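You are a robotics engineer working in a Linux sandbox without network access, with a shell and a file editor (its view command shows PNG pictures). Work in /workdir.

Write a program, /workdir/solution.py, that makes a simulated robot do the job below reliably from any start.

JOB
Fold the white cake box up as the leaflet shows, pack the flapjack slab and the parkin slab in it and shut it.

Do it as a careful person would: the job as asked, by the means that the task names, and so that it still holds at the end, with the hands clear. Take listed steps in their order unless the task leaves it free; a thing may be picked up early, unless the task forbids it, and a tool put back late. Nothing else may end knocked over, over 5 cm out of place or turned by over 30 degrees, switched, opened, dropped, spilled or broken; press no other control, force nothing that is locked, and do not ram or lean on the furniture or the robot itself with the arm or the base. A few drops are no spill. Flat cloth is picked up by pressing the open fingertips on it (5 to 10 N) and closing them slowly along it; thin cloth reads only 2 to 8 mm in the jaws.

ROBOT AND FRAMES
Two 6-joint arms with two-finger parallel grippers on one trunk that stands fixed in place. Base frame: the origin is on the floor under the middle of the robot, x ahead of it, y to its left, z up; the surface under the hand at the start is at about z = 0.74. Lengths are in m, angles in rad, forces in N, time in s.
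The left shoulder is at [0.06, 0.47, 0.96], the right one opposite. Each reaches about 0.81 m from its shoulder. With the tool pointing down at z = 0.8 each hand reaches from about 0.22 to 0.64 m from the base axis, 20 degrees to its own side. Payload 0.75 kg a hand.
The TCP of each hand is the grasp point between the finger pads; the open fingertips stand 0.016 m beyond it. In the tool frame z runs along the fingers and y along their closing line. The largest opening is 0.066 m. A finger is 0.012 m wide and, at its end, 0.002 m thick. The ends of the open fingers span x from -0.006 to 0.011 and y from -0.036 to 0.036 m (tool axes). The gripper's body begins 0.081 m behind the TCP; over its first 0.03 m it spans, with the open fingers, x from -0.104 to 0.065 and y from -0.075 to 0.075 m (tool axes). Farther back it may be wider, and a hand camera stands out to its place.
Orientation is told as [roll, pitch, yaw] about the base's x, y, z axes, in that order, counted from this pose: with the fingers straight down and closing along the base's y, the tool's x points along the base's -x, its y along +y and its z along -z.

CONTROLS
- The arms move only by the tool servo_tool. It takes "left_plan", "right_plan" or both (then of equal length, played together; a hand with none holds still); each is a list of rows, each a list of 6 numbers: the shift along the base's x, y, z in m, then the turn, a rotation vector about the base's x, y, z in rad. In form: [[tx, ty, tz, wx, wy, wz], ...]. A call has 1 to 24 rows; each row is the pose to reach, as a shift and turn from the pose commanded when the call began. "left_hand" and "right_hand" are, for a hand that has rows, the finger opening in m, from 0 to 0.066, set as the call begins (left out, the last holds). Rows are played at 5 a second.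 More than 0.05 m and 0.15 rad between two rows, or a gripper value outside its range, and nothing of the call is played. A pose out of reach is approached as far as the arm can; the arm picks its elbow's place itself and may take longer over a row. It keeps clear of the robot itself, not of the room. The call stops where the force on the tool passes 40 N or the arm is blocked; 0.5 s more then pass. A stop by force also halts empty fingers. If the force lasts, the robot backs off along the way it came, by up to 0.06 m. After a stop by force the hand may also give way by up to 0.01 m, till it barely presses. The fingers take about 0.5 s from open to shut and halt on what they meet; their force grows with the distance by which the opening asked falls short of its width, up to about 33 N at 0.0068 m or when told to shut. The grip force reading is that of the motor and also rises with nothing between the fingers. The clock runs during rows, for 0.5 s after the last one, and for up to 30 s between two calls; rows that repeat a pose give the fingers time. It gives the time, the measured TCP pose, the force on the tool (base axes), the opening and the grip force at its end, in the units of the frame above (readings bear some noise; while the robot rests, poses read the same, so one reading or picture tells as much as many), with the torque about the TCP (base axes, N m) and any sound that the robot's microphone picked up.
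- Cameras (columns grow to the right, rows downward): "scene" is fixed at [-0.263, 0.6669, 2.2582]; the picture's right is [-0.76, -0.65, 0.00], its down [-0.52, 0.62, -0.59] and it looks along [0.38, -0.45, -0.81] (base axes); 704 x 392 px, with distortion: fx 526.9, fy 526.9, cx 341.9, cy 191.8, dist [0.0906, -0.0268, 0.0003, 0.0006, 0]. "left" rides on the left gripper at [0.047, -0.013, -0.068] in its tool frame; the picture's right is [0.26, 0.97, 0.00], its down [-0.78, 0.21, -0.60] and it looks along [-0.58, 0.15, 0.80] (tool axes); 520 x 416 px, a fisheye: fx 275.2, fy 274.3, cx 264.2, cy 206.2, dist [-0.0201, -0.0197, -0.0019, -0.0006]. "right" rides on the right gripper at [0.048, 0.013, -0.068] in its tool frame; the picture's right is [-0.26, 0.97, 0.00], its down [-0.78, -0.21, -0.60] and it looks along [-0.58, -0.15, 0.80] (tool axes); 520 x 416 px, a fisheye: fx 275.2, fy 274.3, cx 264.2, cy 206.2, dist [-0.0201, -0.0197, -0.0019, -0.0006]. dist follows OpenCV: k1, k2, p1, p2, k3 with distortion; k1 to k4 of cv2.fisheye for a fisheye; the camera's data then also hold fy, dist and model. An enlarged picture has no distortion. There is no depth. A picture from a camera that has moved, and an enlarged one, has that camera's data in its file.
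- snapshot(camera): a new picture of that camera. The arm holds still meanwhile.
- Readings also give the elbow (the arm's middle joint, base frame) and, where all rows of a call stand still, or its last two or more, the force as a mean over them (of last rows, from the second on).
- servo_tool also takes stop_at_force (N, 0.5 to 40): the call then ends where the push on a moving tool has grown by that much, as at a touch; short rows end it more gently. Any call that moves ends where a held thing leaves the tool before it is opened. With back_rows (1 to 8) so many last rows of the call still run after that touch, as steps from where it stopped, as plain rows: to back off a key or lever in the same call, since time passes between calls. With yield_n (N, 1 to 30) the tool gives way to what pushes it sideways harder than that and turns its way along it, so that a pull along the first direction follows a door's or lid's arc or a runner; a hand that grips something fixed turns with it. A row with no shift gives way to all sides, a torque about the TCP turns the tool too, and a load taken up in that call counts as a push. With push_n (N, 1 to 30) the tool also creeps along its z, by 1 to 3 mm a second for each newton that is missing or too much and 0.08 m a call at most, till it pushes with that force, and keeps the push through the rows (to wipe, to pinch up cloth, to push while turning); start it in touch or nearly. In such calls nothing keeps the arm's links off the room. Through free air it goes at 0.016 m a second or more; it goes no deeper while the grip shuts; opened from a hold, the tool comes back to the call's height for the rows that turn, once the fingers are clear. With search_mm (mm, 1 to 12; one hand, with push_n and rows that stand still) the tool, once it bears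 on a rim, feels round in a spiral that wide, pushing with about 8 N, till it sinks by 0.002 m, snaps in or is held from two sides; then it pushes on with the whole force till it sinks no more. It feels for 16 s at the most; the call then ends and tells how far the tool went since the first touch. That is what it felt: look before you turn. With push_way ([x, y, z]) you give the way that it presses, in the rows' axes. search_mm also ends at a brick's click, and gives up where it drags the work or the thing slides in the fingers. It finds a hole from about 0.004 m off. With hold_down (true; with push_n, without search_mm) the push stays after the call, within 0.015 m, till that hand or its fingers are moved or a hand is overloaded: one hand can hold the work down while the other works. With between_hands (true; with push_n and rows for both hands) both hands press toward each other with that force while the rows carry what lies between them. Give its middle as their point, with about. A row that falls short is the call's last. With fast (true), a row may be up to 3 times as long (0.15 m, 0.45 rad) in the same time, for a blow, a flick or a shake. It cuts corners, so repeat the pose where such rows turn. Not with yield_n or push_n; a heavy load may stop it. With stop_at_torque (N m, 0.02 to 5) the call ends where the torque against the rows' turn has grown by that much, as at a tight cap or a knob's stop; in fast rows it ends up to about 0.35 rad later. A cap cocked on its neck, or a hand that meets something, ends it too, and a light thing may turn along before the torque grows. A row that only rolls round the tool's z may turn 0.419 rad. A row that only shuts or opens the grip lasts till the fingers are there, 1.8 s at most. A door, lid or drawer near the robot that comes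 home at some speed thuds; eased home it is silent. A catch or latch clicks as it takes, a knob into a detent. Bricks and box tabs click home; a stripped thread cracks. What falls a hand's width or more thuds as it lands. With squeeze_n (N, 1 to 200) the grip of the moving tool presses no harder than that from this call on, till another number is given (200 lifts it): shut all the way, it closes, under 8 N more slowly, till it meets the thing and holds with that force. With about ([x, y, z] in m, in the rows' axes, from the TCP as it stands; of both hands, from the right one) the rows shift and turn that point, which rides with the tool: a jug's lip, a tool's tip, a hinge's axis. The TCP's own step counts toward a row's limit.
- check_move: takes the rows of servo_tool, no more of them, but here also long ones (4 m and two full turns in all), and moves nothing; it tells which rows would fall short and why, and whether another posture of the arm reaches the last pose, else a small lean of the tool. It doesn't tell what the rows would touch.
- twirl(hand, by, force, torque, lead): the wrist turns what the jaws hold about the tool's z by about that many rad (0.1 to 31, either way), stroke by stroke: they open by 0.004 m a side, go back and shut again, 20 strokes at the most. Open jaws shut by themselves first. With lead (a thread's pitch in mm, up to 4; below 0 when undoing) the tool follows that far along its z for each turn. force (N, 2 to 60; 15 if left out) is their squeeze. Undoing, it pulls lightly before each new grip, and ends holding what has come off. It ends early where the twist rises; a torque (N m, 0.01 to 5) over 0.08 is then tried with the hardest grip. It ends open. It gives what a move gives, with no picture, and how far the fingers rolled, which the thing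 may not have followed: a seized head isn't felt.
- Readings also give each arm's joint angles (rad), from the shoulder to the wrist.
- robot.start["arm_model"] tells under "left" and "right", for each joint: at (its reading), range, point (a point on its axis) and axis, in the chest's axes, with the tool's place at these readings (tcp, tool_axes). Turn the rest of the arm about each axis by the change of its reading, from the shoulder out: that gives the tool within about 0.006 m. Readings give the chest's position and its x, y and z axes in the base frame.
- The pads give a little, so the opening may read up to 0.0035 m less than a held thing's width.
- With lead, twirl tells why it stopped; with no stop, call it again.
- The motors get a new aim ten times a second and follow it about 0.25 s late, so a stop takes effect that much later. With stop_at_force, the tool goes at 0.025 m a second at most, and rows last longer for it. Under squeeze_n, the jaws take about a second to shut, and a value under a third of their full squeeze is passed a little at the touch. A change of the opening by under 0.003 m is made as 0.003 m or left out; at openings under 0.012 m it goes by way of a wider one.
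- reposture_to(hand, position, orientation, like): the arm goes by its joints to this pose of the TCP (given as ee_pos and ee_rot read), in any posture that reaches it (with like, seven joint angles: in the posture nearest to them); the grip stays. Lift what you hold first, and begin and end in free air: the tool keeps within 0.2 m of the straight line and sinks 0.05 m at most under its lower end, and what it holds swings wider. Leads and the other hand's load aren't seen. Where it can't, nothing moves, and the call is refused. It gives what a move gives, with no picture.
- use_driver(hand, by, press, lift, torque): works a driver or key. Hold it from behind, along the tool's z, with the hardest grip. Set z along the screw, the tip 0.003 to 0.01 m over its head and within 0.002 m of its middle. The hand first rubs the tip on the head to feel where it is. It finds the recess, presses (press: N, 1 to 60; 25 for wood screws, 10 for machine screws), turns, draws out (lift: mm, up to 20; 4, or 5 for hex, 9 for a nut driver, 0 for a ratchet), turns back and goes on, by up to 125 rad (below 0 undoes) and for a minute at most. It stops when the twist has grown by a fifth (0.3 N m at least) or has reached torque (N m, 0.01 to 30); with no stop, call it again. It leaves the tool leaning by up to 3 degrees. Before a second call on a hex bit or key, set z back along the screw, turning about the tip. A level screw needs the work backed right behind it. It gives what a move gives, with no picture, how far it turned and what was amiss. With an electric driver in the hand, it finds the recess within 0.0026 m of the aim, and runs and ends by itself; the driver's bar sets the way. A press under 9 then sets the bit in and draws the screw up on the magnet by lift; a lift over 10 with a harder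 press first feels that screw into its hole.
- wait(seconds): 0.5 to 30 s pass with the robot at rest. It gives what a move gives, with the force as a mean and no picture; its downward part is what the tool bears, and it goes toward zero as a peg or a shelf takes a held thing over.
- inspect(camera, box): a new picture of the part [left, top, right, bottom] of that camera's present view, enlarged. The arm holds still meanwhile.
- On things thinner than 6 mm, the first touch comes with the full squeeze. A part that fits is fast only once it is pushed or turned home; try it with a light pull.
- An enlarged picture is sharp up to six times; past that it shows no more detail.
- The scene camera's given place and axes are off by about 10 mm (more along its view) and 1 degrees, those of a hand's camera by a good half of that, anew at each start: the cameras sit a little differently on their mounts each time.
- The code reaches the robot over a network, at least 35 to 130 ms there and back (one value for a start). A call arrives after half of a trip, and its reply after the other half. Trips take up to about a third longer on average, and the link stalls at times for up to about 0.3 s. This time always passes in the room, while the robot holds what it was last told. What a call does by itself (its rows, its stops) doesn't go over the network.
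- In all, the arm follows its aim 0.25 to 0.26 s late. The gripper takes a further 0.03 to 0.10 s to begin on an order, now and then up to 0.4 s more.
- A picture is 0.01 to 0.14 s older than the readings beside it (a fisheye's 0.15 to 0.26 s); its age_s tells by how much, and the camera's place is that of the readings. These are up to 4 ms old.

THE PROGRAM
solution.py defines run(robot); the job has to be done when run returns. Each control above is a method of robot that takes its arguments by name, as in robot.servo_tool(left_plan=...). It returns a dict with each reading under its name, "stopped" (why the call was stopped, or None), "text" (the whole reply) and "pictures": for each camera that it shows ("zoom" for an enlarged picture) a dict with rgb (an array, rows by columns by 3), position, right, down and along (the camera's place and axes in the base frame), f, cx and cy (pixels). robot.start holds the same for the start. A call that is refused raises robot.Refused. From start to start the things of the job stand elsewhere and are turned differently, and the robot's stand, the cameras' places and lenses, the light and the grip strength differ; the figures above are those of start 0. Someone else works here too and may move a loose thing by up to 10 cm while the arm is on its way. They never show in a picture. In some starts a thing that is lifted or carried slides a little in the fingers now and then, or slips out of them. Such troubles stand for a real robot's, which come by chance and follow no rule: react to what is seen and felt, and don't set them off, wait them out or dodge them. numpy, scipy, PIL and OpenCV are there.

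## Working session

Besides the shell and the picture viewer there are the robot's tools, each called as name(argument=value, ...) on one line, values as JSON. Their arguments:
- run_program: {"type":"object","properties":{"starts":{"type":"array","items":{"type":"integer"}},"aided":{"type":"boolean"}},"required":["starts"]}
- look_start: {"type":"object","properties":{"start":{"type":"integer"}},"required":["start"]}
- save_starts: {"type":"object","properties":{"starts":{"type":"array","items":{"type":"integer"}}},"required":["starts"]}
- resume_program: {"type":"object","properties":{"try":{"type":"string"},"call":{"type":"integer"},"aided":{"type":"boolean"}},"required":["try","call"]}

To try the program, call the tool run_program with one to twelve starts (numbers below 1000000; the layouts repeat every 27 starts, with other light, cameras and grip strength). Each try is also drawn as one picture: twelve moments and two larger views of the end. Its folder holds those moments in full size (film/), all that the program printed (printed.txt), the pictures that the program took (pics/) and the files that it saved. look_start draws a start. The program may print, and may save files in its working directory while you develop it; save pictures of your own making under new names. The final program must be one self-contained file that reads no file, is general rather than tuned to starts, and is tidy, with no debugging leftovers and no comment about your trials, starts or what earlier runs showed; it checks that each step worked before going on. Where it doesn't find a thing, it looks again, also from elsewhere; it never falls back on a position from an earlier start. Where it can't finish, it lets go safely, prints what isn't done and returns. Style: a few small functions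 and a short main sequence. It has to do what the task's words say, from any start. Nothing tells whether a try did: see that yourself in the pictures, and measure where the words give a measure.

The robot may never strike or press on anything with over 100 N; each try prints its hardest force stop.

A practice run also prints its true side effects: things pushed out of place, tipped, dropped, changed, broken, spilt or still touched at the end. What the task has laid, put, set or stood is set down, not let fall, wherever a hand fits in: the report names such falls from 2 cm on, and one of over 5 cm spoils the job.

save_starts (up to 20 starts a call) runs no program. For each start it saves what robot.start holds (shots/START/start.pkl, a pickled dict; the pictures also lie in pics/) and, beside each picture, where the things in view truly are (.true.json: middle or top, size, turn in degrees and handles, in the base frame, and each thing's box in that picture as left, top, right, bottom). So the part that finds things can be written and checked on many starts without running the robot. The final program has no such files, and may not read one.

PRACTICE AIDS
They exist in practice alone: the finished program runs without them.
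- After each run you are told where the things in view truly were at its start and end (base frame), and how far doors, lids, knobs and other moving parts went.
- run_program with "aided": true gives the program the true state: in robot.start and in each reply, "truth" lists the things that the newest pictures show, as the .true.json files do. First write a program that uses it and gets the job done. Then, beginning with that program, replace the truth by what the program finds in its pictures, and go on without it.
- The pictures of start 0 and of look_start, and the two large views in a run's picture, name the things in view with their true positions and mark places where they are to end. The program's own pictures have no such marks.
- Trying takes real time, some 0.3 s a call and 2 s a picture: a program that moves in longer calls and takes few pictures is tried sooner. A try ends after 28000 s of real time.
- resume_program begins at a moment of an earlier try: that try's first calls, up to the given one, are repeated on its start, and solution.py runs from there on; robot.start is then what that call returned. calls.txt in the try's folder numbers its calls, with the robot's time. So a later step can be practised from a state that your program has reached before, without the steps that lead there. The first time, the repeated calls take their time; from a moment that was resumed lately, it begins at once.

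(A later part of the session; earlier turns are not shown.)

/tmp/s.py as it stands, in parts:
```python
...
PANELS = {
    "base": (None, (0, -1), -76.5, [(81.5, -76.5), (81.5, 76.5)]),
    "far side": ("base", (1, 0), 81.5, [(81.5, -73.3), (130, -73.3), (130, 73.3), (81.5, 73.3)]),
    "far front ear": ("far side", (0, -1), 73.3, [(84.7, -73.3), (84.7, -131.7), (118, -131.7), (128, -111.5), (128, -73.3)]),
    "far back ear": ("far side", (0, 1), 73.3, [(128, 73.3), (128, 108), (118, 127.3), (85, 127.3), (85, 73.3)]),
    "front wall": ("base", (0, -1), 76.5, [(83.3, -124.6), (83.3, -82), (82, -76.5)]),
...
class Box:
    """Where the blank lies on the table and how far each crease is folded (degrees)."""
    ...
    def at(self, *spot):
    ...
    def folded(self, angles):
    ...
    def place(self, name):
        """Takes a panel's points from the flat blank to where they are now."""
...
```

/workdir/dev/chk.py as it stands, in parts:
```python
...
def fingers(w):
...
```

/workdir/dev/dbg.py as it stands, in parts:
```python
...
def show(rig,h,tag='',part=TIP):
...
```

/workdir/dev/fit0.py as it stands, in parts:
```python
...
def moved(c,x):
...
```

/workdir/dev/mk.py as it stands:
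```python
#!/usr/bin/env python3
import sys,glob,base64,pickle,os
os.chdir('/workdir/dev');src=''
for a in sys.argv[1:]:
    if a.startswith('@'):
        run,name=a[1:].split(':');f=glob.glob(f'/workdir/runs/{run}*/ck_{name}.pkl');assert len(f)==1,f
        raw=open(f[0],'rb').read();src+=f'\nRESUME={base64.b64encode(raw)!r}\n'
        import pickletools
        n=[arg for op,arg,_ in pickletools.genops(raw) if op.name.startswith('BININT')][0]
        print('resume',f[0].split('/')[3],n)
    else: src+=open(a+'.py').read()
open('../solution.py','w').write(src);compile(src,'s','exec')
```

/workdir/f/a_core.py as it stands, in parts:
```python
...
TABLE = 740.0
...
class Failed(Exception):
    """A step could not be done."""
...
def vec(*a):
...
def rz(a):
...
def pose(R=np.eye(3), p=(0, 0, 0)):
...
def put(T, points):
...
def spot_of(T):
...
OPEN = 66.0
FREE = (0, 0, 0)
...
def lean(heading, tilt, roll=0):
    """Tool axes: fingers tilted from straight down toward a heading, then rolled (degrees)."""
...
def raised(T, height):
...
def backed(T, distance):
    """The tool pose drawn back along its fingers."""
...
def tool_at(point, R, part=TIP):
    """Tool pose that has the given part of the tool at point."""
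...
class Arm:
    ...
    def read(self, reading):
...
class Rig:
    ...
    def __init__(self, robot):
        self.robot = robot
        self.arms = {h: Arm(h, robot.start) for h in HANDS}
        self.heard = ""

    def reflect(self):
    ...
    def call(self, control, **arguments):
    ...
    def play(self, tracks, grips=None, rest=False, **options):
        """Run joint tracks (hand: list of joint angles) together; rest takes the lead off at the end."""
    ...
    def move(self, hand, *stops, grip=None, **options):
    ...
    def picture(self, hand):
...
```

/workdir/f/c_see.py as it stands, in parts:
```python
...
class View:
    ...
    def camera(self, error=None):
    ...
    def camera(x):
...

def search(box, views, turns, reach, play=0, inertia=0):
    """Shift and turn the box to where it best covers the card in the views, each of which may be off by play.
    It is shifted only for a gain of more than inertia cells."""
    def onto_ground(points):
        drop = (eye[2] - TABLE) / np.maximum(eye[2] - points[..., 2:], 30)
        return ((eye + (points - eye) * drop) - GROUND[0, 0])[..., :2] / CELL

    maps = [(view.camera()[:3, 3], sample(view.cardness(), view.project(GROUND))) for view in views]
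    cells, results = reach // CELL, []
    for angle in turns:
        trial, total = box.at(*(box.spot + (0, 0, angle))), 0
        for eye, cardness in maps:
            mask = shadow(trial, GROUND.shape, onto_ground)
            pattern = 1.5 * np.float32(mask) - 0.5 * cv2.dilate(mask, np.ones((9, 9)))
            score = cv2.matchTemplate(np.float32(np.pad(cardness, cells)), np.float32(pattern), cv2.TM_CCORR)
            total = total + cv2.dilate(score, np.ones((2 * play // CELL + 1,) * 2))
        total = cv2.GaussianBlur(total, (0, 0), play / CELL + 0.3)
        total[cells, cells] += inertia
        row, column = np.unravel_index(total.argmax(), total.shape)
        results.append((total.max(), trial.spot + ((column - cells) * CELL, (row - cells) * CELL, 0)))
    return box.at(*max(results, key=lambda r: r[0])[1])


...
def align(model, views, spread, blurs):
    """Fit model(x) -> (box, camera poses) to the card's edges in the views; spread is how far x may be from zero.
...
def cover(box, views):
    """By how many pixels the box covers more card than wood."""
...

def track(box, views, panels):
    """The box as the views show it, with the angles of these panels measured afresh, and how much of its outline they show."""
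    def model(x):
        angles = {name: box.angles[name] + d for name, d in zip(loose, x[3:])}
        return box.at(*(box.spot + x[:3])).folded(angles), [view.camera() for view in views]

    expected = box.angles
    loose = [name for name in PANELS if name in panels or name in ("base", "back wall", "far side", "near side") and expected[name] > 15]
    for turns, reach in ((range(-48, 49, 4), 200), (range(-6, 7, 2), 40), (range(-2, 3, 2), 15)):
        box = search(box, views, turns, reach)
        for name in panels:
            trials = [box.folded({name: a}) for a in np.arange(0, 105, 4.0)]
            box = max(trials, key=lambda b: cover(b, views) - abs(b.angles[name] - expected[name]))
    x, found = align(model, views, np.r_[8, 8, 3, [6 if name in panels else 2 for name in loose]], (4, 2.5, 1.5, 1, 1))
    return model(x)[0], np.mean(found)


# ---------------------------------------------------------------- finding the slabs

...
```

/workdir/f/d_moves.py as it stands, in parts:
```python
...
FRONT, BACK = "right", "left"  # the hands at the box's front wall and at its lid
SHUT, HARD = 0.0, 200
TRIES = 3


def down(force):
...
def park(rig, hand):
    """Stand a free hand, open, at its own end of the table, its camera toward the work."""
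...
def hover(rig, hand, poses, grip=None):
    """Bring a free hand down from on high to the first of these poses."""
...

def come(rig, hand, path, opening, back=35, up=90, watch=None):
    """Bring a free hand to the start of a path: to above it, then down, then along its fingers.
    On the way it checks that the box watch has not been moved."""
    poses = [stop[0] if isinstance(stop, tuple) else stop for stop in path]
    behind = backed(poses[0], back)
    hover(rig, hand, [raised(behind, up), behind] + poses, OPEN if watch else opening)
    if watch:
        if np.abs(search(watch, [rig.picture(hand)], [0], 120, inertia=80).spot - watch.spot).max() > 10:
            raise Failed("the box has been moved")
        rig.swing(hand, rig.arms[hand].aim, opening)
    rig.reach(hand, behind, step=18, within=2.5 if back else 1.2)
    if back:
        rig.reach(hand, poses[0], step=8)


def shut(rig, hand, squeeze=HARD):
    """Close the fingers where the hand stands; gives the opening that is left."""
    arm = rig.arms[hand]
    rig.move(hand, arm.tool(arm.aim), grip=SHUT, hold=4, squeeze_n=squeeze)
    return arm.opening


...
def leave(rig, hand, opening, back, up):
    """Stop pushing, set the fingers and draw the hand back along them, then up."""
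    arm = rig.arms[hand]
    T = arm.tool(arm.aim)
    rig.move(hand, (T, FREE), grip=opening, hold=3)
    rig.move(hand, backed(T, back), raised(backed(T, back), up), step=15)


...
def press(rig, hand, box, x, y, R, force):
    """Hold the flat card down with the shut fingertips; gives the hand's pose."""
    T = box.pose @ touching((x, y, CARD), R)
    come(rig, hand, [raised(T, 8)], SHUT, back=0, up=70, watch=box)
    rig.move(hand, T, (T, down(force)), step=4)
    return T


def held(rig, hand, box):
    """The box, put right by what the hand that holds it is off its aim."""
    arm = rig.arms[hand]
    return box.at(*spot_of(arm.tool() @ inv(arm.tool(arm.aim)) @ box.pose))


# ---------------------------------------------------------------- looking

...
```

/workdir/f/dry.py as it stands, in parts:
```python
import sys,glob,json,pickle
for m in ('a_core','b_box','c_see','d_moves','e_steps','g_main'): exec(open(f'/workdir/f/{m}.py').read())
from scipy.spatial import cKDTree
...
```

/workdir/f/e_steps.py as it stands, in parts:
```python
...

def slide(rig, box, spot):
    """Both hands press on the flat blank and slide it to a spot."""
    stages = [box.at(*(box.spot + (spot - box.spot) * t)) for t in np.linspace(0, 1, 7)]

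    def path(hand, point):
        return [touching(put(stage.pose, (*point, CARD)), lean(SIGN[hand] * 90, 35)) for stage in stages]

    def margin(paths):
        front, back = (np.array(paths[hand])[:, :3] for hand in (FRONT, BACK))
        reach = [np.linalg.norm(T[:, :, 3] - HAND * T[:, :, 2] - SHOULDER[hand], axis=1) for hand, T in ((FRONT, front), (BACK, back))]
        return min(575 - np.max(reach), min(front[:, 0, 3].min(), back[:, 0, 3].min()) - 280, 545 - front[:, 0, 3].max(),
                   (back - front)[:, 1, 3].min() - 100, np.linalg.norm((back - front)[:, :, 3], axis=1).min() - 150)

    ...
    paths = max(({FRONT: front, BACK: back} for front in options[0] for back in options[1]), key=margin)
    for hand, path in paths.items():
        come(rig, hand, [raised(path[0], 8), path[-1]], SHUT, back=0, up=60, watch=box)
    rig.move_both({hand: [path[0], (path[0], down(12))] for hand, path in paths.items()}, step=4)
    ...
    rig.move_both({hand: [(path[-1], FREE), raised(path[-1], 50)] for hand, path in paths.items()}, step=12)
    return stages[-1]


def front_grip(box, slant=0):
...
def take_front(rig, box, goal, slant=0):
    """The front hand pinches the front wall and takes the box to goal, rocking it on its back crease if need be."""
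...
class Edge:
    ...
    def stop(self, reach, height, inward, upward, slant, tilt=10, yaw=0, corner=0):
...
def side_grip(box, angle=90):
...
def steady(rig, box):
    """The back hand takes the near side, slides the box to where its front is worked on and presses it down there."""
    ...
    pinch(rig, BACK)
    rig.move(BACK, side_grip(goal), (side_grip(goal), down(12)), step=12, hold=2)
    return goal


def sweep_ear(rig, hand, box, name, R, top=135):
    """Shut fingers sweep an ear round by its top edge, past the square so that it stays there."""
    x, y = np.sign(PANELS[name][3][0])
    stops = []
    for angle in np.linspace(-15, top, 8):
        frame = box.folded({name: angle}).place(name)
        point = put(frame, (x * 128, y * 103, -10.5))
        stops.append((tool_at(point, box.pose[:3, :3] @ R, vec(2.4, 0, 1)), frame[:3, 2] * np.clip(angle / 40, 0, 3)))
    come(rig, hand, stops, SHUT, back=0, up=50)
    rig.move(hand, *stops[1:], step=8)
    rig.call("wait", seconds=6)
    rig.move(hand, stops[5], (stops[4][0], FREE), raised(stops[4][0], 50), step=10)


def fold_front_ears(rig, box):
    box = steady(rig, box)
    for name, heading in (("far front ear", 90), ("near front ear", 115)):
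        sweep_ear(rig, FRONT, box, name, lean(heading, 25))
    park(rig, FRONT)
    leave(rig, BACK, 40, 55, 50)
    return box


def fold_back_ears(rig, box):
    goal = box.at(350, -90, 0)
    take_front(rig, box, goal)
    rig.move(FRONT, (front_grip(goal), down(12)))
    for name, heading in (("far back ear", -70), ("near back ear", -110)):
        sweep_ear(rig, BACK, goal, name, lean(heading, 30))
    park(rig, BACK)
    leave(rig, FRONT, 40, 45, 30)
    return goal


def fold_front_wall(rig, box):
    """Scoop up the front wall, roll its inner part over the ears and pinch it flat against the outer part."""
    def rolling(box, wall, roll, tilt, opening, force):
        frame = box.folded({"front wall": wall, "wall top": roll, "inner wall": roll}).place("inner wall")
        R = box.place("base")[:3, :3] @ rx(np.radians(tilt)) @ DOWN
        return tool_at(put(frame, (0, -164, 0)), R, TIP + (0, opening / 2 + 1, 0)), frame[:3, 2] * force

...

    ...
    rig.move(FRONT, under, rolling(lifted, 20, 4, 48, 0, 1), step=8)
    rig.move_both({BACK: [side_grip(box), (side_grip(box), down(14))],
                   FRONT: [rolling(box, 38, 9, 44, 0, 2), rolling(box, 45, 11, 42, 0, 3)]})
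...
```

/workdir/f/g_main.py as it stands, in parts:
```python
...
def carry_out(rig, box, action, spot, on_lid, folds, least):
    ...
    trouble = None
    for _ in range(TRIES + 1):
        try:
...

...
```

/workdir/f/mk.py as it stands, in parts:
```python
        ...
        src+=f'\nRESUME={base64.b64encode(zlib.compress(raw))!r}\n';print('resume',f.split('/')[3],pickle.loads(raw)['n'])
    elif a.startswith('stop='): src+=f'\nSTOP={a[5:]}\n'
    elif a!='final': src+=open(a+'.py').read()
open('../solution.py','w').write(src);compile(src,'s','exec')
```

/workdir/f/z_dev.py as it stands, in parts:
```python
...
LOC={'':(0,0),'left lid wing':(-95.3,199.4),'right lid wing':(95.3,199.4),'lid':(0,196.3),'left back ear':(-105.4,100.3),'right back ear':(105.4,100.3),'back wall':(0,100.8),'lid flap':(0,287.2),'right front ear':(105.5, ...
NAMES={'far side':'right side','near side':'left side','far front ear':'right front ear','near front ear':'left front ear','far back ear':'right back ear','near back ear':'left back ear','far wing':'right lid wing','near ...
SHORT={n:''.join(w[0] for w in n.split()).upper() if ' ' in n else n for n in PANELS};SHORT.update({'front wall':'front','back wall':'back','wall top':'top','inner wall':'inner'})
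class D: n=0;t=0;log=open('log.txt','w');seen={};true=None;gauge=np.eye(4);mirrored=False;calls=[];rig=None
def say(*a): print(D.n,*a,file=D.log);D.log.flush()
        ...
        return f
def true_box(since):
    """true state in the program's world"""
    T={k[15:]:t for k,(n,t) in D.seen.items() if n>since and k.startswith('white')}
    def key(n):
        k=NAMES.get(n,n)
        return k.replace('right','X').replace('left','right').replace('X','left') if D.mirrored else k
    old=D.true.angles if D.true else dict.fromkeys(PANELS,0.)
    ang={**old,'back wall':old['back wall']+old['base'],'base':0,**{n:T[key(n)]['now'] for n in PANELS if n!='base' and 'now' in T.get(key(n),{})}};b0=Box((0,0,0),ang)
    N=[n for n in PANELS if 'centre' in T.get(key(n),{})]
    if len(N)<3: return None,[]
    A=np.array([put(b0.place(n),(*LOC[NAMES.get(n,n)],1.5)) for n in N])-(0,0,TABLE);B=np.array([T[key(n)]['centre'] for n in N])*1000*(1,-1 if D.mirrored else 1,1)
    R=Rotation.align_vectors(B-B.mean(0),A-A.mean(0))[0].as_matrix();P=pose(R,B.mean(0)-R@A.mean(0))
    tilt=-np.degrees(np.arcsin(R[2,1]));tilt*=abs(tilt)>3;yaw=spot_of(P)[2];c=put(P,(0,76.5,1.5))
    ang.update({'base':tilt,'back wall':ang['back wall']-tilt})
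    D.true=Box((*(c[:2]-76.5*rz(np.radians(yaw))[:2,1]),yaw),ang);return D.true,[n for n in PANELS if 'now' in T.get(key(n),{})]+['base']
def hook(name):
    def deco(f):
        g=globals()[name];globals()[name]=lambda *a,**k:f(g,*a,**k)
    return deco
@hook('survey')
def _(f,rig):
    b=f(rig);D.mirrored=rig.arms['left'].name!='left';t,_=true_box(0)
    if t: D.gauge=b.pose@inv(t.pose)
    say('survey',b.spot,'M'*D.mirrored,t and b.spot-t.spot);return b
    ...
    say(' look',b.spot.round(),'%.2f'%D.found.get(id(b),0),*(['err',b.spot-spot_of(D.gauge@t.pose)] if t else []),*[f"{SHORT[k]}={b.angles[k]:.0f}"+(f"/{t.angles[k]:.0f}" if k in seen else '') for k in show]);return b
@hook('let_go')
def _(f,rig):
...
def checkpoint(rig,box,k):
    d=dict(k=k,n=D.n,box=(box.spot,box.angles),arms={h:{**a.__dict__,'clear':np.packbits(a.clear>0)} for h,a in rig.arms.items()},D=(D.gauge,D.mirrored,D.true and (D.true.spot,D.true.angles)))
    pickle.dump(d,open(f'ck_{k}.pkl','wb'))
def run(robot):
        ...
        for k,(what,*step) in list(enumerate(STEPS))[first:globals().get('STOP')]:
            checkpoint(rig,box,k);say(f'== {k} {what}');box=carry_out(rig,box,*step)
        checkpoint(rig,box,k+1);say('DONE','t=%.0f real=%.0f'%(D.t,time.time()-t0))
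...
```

```bash
cd /workdir/f; python3 - <<'E'
import re
def sub(f,a,b):
    s=open(f).read();assert s.count(a)==1,(f,a,s.count(a));open(f,'w').write(s.replace(a,b))
s=open('c_see.py').read();i=s.index('def track(');j=s.index('# ---------------------------------------------------------------- finding the slabs')
s=s[:i]+'''def refine(box, views, panels=()):
    """The box put right by the views, above all in these panels' angles, and how much of its outline they show."""
    def model(x):
        angles = {name: box.angles[name] + d for name, d in zip(spread, x[3:])}
        return box.at(*(box.spot + x[:3])).folded(angles), [view.camera() for view in views]

    spread = {name: 3 for name in ("base", "back wall", "far side", "near side") if box.angles[name] > 15}
    spread.update({name: 4 for name in PANELS if PANELS[name][0] in spread and "ear" in name and box.angles[name] < 50})
    spread.update(dict.fromkeys(panels, 6))
    x, found = align(model, views, np.r_[8, 8, 3, list(spread.values())], (4, 2.5, 1.5, 1, 1))
    return model(x)[0], np.mean(found)


def track(box, views, panels):
    """Like refine, for a box that may be far from where it was and panels that may be at any angle."""
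    expected = box.angles
    for turns, reach in ((range(-48, 49, 4), 200), (range(-6, 7, 2), 40), (range(-2, 3, 2), 15)):
        box = search(box, views, turns, reach)
        for name in panels:
            trials = [box.folded({name: a}) for a in np.arange(0, 105, 4.0)]
            box = max(trials, key=lambda b: cover(b, views) - abs(b.angles[name] - expected[name]))
    return refine(box, views, panels)


'''+s[j:]
s=s.replace('''def search(box, views, turns, reach, play=0, inertia=0):
    """Shift and turn the box to where it best covers the card in the views, each of which may be off by play.
    It is shifted only for a gain of more than inertia cells."""''','''def search(box, views, turns, reach, play=0):
    """Shift and turn the box to where it best covers the card in the views, each of which may be off by play."""''').replace("        total[cells, cells] += inertia\n","")
open('c_see.py','w').write(s)
s=open('d_moves.py').read();i=s.index('def come(');j=s.index('def shut(')
s=s[:i]+'''def confirm(rig, hand, box):
    """Check that the box is still where it was seen; a place that was doubted and then seen again is trusted."""
    seen, found = refine(box, [rig.picture(hand)])
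    if (found < 0.35 or np.abs(seen.spot - box.spot).max() > 25) and np.abs(box.spot - rig.doubted).max() > 5:
        rig.doubted = box.spot
        raise Failed("the box has been moved")


def glance(rig, hand, box):
    """The box that the other hand holds, put right by a picture from this parked one."""
    seen, found = refine(box, [rig.picture(hand)])
    if found < 0.35:
        raise Failed("the box has slipped from the fingers")
    return seen


def come(rig, hand, path, opening, back=35, up=90, watch=None, within=1.2):
    """Bring a free hand to the start of a path: to above it, then down, then along its fingers.
    On the way it checks that the box watch has not been moved."""
    poses = [stop[0] if isinstance(stop, tuple) else stop for stop in path]
    behind = backed(poses[0], back)
    hover(rig, hand, [raised(behind, up), behind] + poses, OPEN if watch else opening)
    if watch:
        confirm(rig, hand, watch)
    rig.reach(hand, behind, step=18, grip=opening, within=3 if back else within)
    if back:
        rig.reach(hand, poses[0], step=8, within=within)


'''+s[j:]
i=s.index('def held(');j=s.index('# ---------------------------------------------------------------- looking')
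s=s[:i]+s[j:]
s=s.replace("SHUT, back=0, up=70, watch=box)","SHUT, back=0, up=70, watch=box, within=3)")
open('d_moves.py','w').write(s)
sub('a_core.py','''        self.heard = ""
''','''        self.heard, self.doubted = "", np.zeros(3)
''')
sub('e_steps.py','''    stages = [box.at(*(box.spot + (spot - box.spot) * t)) for t in np.linspace(0, 1, 7)]
''','''    stages = [box.at(*(box.spot + (spot - box.spot) * SLIDE_LEAD * t)) for t in np.linspace(0, 1, 7)]
''')
sub('e_steps.py','''def slide(rig''','''SLIDE_LEAD = vec(1.07, 1.07, 1.2)  # the card trails the fingers


def slide(rig''')
sub('e_steps.py',"SHUT, back=0, up=60, watch=box)","SHUT, back=0, up=60, watch=box, within=4)")
sub('e_steps.py','''    return stages[-1]''','''    return box.at(*spot)''')
sub('e_steps.py','''    rig.move(BACK, side_grip(goal), (side_grip(goal), down(12)), step=12, hold=2)
    return goal
''','''    rig.move(BACK, side_grip(goal), side_grip(goal), side_grip(goal), (side_grip(goal), down(12)), step=12, hold=2)
    return goal
''')
s=open('e_steps.py').read();i=s.index('def sweep_ear(');j=s.index('def fold_front_wall(')
s=s[:i]+'''def sweep_ear(rig, hand, box, name, R, top=135):
    """Shut fingers sweep an ear round by its top edge, past the square so that it stays there."""
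    side, (x, y), stops = PANELS[name][0], np.sign(PANELS[name][3][0]), []
    for angle in np.linspace(min(box.angles[name], 30) - 20, top, 8):
        frame = box.folded({name: angle, side: np.interp(angle, (-20, 40), (box.angles[side] - 8, 87))}).place(name)
        point = put(frame, (x * 128, y * 103, -10.5))
        stops.append((tool_at(point, box.pose[:3, :3] @ R, vec(2.4, 0, 1)), frame[:3, 2] * np.clip(angle / 40, 0, 3)))
    come(rig, hand, stops, SHUT, back=0, up=50, within=2)
    rig.move(hand, *stops[1:], step=8)
    rig.call("wait", seconds=6)
    rig.move(hand, stops[5], (stops[4][0], FREE), raised(stops[4][0], 50), step=10)


def sweep_ears(rig, hand, box, headings, tilt):
    """Fold those of the ears that are not yet folded, while the other hand holds the box."""
    box = glance(rig, hand, box)
    for name, heading in headings.items():
        if box.angles[name] < 60:
            sweep_ear(rig, hand, box, name, lean(heading, tilt))
    park(rig, hand)
    return box


def fold_front_ears(rig, box):
    box = sweep_ears(rig, FRONT, steady(rig, box), {"far front ear": 90, "near front ear": 115}, 25)
    leave(rig, BACK, 40, 55, 50)
    return box


def fold_back_ears(rig, box):
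    goal = box.at(350, -90, 0)
    take_front(rig, box, goal)
    rig.move(FRONT, (front_grip(goal), down(12)))
    box = sweep_ears(rig, BACK, goal, {"far back ear": -70, "near back ear": -110}, 30)
    leave(rig, FRONT, 40, 45, 30)
    return box


'''+s[j:]
open('e_steps.py','w').write(s)
E
grep -n "def \|squeeze" /workdir/dev/*.py | grep -i "front\|roll\|wall" | head; ls /workdir/dev
```

```text
/workdir/dev/base.py:8:def orient(az,tilt,roll=0):
/workdir/dev/box.py:48:def hold(x, y, heading, roll=90):
/workdir/dev/c1.py:5:def grab(b,hd,roll,e=42):
/workdir/dev/c11.py:3:def seq(name,ang,roll,rock,hroll,tip,top,X,Y,yaw,al,sl,ti,px,py,hh,ht):
/workdir/dev/c6.py:8:def seq(name,ang,lifter,roll,rock,tip,top,X,Y,yaw,al,sl,ti,px,py,hx,hy,hr):
/workdir/dev/core.py:148:def lean(heading, tilt, roll=0):
/workdir/dev/e22.py:1:def edge_stop(box,name,along,reach,height,inward,downward,tilt=10,slant=0,yaw=0,roll=90,corner=0):
/workdir/dev/lid.py:1:def lid_stop(box, wall, lid, force, y=248, tilt=45, gap=0):
/workdir/dev/steps.py:92:    rig.move(FRONT, T, grip=42, squeeze_n=10, hold=5);note(rig,FRONT,'shut',inner)
/workdir/dev/steps.py:101:def roll_side(rig, helper, hand, showing, rolling):
005_start12.pkl
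005_start22.pkl
an1.py
an2.py
an3.py
an4.py
an5.py
base.py
box.py
c1.py
c10.py
c11.py
c12.py
c2.py
c3.py
c4.py
c5.py
c6.py
c7.py
c8.py
c9.py
cal11.py
chk.py
core.py
dbg.py
dev1.py
dev2.py
drag.py
e1.py
e10.py
e11.py
e12.py
e13.py
e14.py
e15.py
e16.py
e17.py
e18.py
e19.py
e2.py
e20.py
e21.py
e22.py
e23.py
e24.py
e25.py
e26.py
e27.py
e28.py
e29.py
e3.py
e30.py
e4.py
e5.py
e6.py
e7.py
e8.py
e9.py
fing.py
fit0.py
fit1.py
fit2.py
fit3.py
flat.py
folded.pkl
fr.py
fr2.py
fr3.py
g1.py
last.sh
lg.py
lib.py
lid.py
mk.py
mk.sh
mont.py
o2.py
ortho.py
ov.py
p0.py
p1.py
p2.py
p3.py
p4.py
pack.py
plot.py
see.py
shape.py
slab.py
steps.py
steps2.py
steps3.py
stiff.py
track.py
```

```bash
cd /workdir/f; cat > ed.py <<'E'
def sub(f,a,b):
    f='/workdir/f/'+f+'.py';s=open(f).read();assert s.count(a)==1,(f,a,s.count(a));open(f,'w').write(s.replace(a,b))
def span(f,a,b,new):
    f='/workdir/f/'+f+'.py';s=open(f).read();i=s.index(a);j=s.index(b,i) if b else len(s);open(f,'w').write(s[:i]+new+s[j:])
E
python3 - <<'E'
exec(open('/workdir/f/ed.py').read())
sub('d_moves',"raised(backed(T, back), up), step=15)","raised(backed(T, back), up), step=15, squeeze_n=HARD)")
sub('e_steps','''    box = steady(rig, box)
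    lifted, under = box.folded({"base": 9}), raised(rolling(box, 0, 0, 48, 0, 0)[0], 8)
    rig.move(BACK, (side_grip(box), FREE), side_grip(lifted))
''','''    goal = steady(rig, box)
    box = glance(rig, FRONT, goal)
    lifted, under = box.folded({"base": 9}), raised(rolling(box, 0, 0, 48, 0, 0)[0], 8)
    rig.move(BACK, (side_grip(goal), FREE), side_grip(goal.folded({"base": 9})))
''')
sub('e_steps','''{BACK: [side_grip(box), (side_grip(box), down(14))],''','''{BACK: [side_grip(goal), (side_grip(goal), down(14))],''')
span('z_dev','def true_box','def hook','''def true_box(since):
    """true state in the program's world"""
    T={k[15:]:t for k,(n,t) in D.seen.items() if n>since and k.startswith('white')}
    def key(n):
        k=NAMES.get(n,n)
        return k.replace('right','X').replace('left','right').replace('X','left') if D.mirrored else k
    old=D.true.angles if D.true else dict.fromkeys(PANELS,0.)
    now={n:T[key(n)]['now'] for n in PANELS if n!='base' and 'now' in T.get(key(n),{})}
    ang={**old,'back wall':old['back wall']+old['base'],'base':0,**now}
    N=[n for n in PANELS if 'centre' in T.get(key(n),{})]
    if len(N)<3: return None,[]
    free=[n for n in PANELS if n!='base' and n not in now and any(n in (PANELS[m][0],PANELS[m][0] and PANELS[PANELS[m][0]][0]) for m in N)]
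    B=np.array([T[key(n)]['centre'] for n in N])*1000*(1,-1 if D.mirrored else 1,1)
    def fit(x):
        b0=Box((0,0,0),{**ang,**dict(zip(free,x))});A=np.array([put(b0.place(n),(*LOC[NAMES.get(n,n)],1.5)) for n in N])-(0,0,TABLE)
        R=Rotation.align_vectors(B-B.mean(0),A-A.mean(0))[0].as_matrix();P=pose(R,B.mean(0)-R@A.mean(0));return P,(put(P,A)-B).ravel()
    x=np.array([ang[n] for n in free],float)
    if free: x=min((least_squares(lambda y:np.r_[fit(y)[1],(y-x)*.01],x0,diff_step=1e-3) for x0 in (x+.1,x*0+85)),key=lambda r:r.cost).x
    ang.update(zip(free,x));P=fit(x)[0];R=P[:3,:3]
    tilt=-np.degrees(np.arcsin(R[2,1]));tilt*=abs(tilt)>3;yaw=spot_of(P)[2];c=put(P,(0,76.5,1.5))
    ang.update({'base':tilt,'back wall':ang['back wall']-tilt})
    D.true=Box((*(c[:2]-76.5*rz(np.radians(yaw))[:2,1]),yaw),ang);return D.true,list(now)+free+['base']
''')
sub('z_dev',"@hook('let_go')",'''@hook('glance')
def _(f,rig,h,g):
    n=D.n;b=f(rig,h,g);keep=D.true;t,seen=true_box(n);D.true=keep
    say(' glance',*(['err',b.spot-spot_of(D.gauge@t.pose),'goal err',g.spot-spot_of(D.gauge@t.pose)] if t else [b.spot-g.spot]));return b
@hook('let_go')''')
sub('z_dev',"            D.n+=1\n","            D.n+=1\n            if time.time()-D.t0>60*globals().get('CAP',150): raise TimeoutError('cap')\n")
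sub('z_dev',"class D: n=0;","class D: t0=time.time();n=0;")
sub('z_dev',"say(f'== {k} {what}')","say(f'== {k} {what} t={D.t:.0f} min={(time.time()-t0)/60:.0f}')")
sub('z_dev',"pickle.dump(d,open(f'ck_{k}.pkl','wb'))","pickle.dump(d,open(f'ck_{k}.pkl','wb'));pickle.dump(D.calls,open('calls.pkl','wb'))")
sub('mk',"    elif a.startswith('stop='): src+=f'\\nSTOP={a[5:]}\\n'","    elif '=' in a: k,v=a.split('=');src+=f'\\n{k.upper()}={v}\\n'")
sub('g_main',"    for _ in range(TRIES + 1):","    for _ in range(ATTEMPTS):")
sub('d_moves',"TRIES = 3\n","TRIES, ATTEMPTS = 3, 4\n")
E
cat dry.py | head -70; python3 dry.py 2>&1 | tail -20
```

```text
import sys,glob,json,pickle
for m in ('a_core','b_box','c_see','d_moves','e_steps','g_main'): exec(open(f'/workdir/f/{m}.py').read())
from scipy.spatial import cKDTree
np.set_printoptions(precision=0,suppress=True,linewidth=220)
_s=open('/workdir/dev/chk.py').read();exec(_s[_s.index('def cuboid'):_s.index('LIM=')])
LIM=dict(reach=22,room=8,j5=12,table=12,plate=25,leaf=20,hands=25,card=8)
REC=[];NOW=['',None]
def _play(s,tracks,grips=None,rest=False,**o):
    for h,g in (grips or {}).items(): s.arms[h].opening=g if g else s.arms[h].opening*0+3
    for k in range(min(map(len,tracks.values()))):
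        for h,t in tracks.items(): a=s.arms[h];a.q=a.aim=t[k][:6];a.push=t[k][6:]
        REC.append((NOW[0],NOW[1],{h:(a.q,a.opening) for h,a in s.arms.items()},list(tracks)))
Rig.play=_play
def _rj(s,h,q): s.arms[h].q=s.arms[h].aim=q
Rig.rejoint=_rj;Rig.picture=lambda s,h:None;Rig.call=lambda s,*a,**k:None
search=lambda b,*a,**k:b
def look(rig,g,p=()):
    for h in HANDS: park(rig,h)
    NOW[1]=g[0] if not(len(g)>1 and g[0].angles['base']>15 and LAST[0] is False) else g[1];return NOW[1]
LAST=[None];_cb=carry_box
def carry_box(rig,box,spot,on_lid): LAST[0]=on_lid;NOW[1]=None;return _cb(rig,box,spot,on_lid)
SL={};_ms=move_slab
sight_slabs=lambda rig,names:dict(SL)
def find_slab(v,name,*a): return 1,SL[name].copy()
def move_slab(rig,hand,name,spot,goal,*a):
    global shut
    k=shut;shut=lambda *a:49;_ms(rig,hand,name,spot,goal,*a);shut=k;SL[name]=spot_of(goal)
class Fake:
    class Refused(Exception): pass
def report(foot=535,lim=LIM):
    W={}
    for i,(tag,box,S,moving) in enumerate(REC):
        w=W.setdefault(tag,{});pts={}
        def low(k,v):
            if k not in w or v<w[k][0]: w[k]=(v,i)
        for h,(q,o) in S.items():
            T=forward(h,q);c=h[0].upper();B=put(T,BODY[h]);A=pts[h]=np.r_[B,put(T,fingers(o)),links(h,q)]
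            if h not in moving: continue
            low(c+'reach',590-np.linalg.norm(put(T,(0,0,-HAND))-SHOULDER[h]));low(c+'room',np.degrees(joint_room(q)));low(c+'j5',abs(np.degrees(q[4])))
            low(c+'table',B[:,2].min()-TABLE);low(c+'plate',plate(A));P=A[(abs(A[:,1])<380)&(A[:,2]<1010)]
            if len(P) and 'clear' not in tag: low(c+'leaf',leaflet(P,foot))
        if i%2==0: low('hands',cKDTree(pts['left']).query(pts['right'])[0].min())
    return {t:' '.join(f'{k}={v:.0f}@{i}' for k,(v,i) in w.items() if v<lim.get(k,lim.get(k[1:]))) for t,w in W.items()}
def layout(s):
    D={}
    for f in glob.glob(f'/workdir/shots/{s}/**/*.true.json',recursive=True):
        j=json.load(open(f))
        for t in (j if isinstance(j,list) else j['things']):
            if 'yaw' in t and 'centre' in t: D[t['name']]=vec(t['centre'][0]*1000,t['centre'][1]*1000,t['yaw'])
    b=D['white cake box'];m=abs(b[2])>90
    f=lambda p:vec(p[0],-p[1],(180-p[2]+180)%360-180) if m else p
    return f(b),{n:f(D[n]) for n in BANDS}
def dry(s,steps):
    REC.clear();F=Fake();F.start=pickle.load(open('/workdir/shots/11/start.pkl','rb'));rig=Rig(F);b,sl=layout(s);SL.update(sl);box=Box(b);LAST[0]=None
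    for h in HANDS: rig.arms[h].force=np.zeros(3);_rj(rig,h,inverse(h,outpost(h,*PARK)))
    for what,*st in steps:
        NOW[0]=what
        try: box=carry_out(rig,box,*st)
        except Failed as e: print(s,what,'FAILED',e);break
    return report()
_lg=let_go
def let_go(rig):
    import traceback;print(traceback.format_exc().replace('File "<string>", ','')[-420:]);raise SystemExit
if __name__=='__main__':
    for t,r in dry(11,STEPS).items(): print(t,':',r)
    print(len(REC))
    for s in range(27):
        try: r=dry(s,[STEPS[0],('slide',lambda r,b:b,*STEPS[1][2:4],{},{})]);print(s,'|'.join(r.values()),end='; ')
        except SystemExit: print(s,'fail')
Traceback (most recent call last):
  File "/workdir/f/dry.py", line 65, in <module>
    for t,r in dry(11,STEPS).items(): print(t,':',r)
               ~~~^^^^^^^^^^
  File "/workdir/f/dry.py", line 58, in dry
    try: box=carry_out(rig,box,*st)
             ~~~~~~~~~^^^^^^^^^^^^^
  File "<string>", line 26, in carry_out
  File "<string>", line 15, in bring
  File "<string>", line 24, in slide
  File "<string>", line 90, in come
  File "<string>", line 69, in confirm
  File "<string>", line 228, in refine
  File "<string>", line 182, in align
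  File "<string>", line 223, in model
AttributeError: 'NoneType' object has no attribute 'camera'
```

```bash
cd /workdir/f; sed -i 's/^search=lambda b,\*a,\*\*k:b/refine=lambda b,*a:(b,1)/' dry.py; python3 dry.py 2>&1 | tail -20; ./mk.py attempts=2 cap=100; cat > lg.sh <<'E'
#!/bin/bash
# lg.sh RUN [from-step]
for d in /workdir/runs/$1_start*; do echo "--- ${d##*_}"; awk -v k=${2:-0} '/== /{on=($3>=k)} on||/GAVE UP|DONE/' $d/log.txt | cut -c1-${3:-200}; done
E
chmod +x lg.sh
```

```text
clearing the table : 
folding the far side : 
folding the near side : hands=19@480
folding the front ears : 
folding the front wall : 
folding the back ears : Lplate=22@1001
folding the back wall : 
folding the far wing : 
folding the near wing : 
folding the flap : 
locking the front wall's tabs : 
packing the slabs : 
shutting the lid : 
2156
0 |; 1 |; 2 |; 3 |; 4 |; 5 |Lleaf=-20@154; 6 |; 7 |; 8 |Rleaf=-11@159; 9 |Rleaf=14@153; 10 |; 11 |; 12 |; 13 |Rleaf=1@152 Lleaf=-21@149; 14 |Rleaf=-21@171; 15 |; 16 |; 17 |; 18 |; 19 |; 20 |Rleaf=2@157; 21 |; 22 |; 23 Lplate=24@20|; 24 |; 25 |; 26 |; 
```

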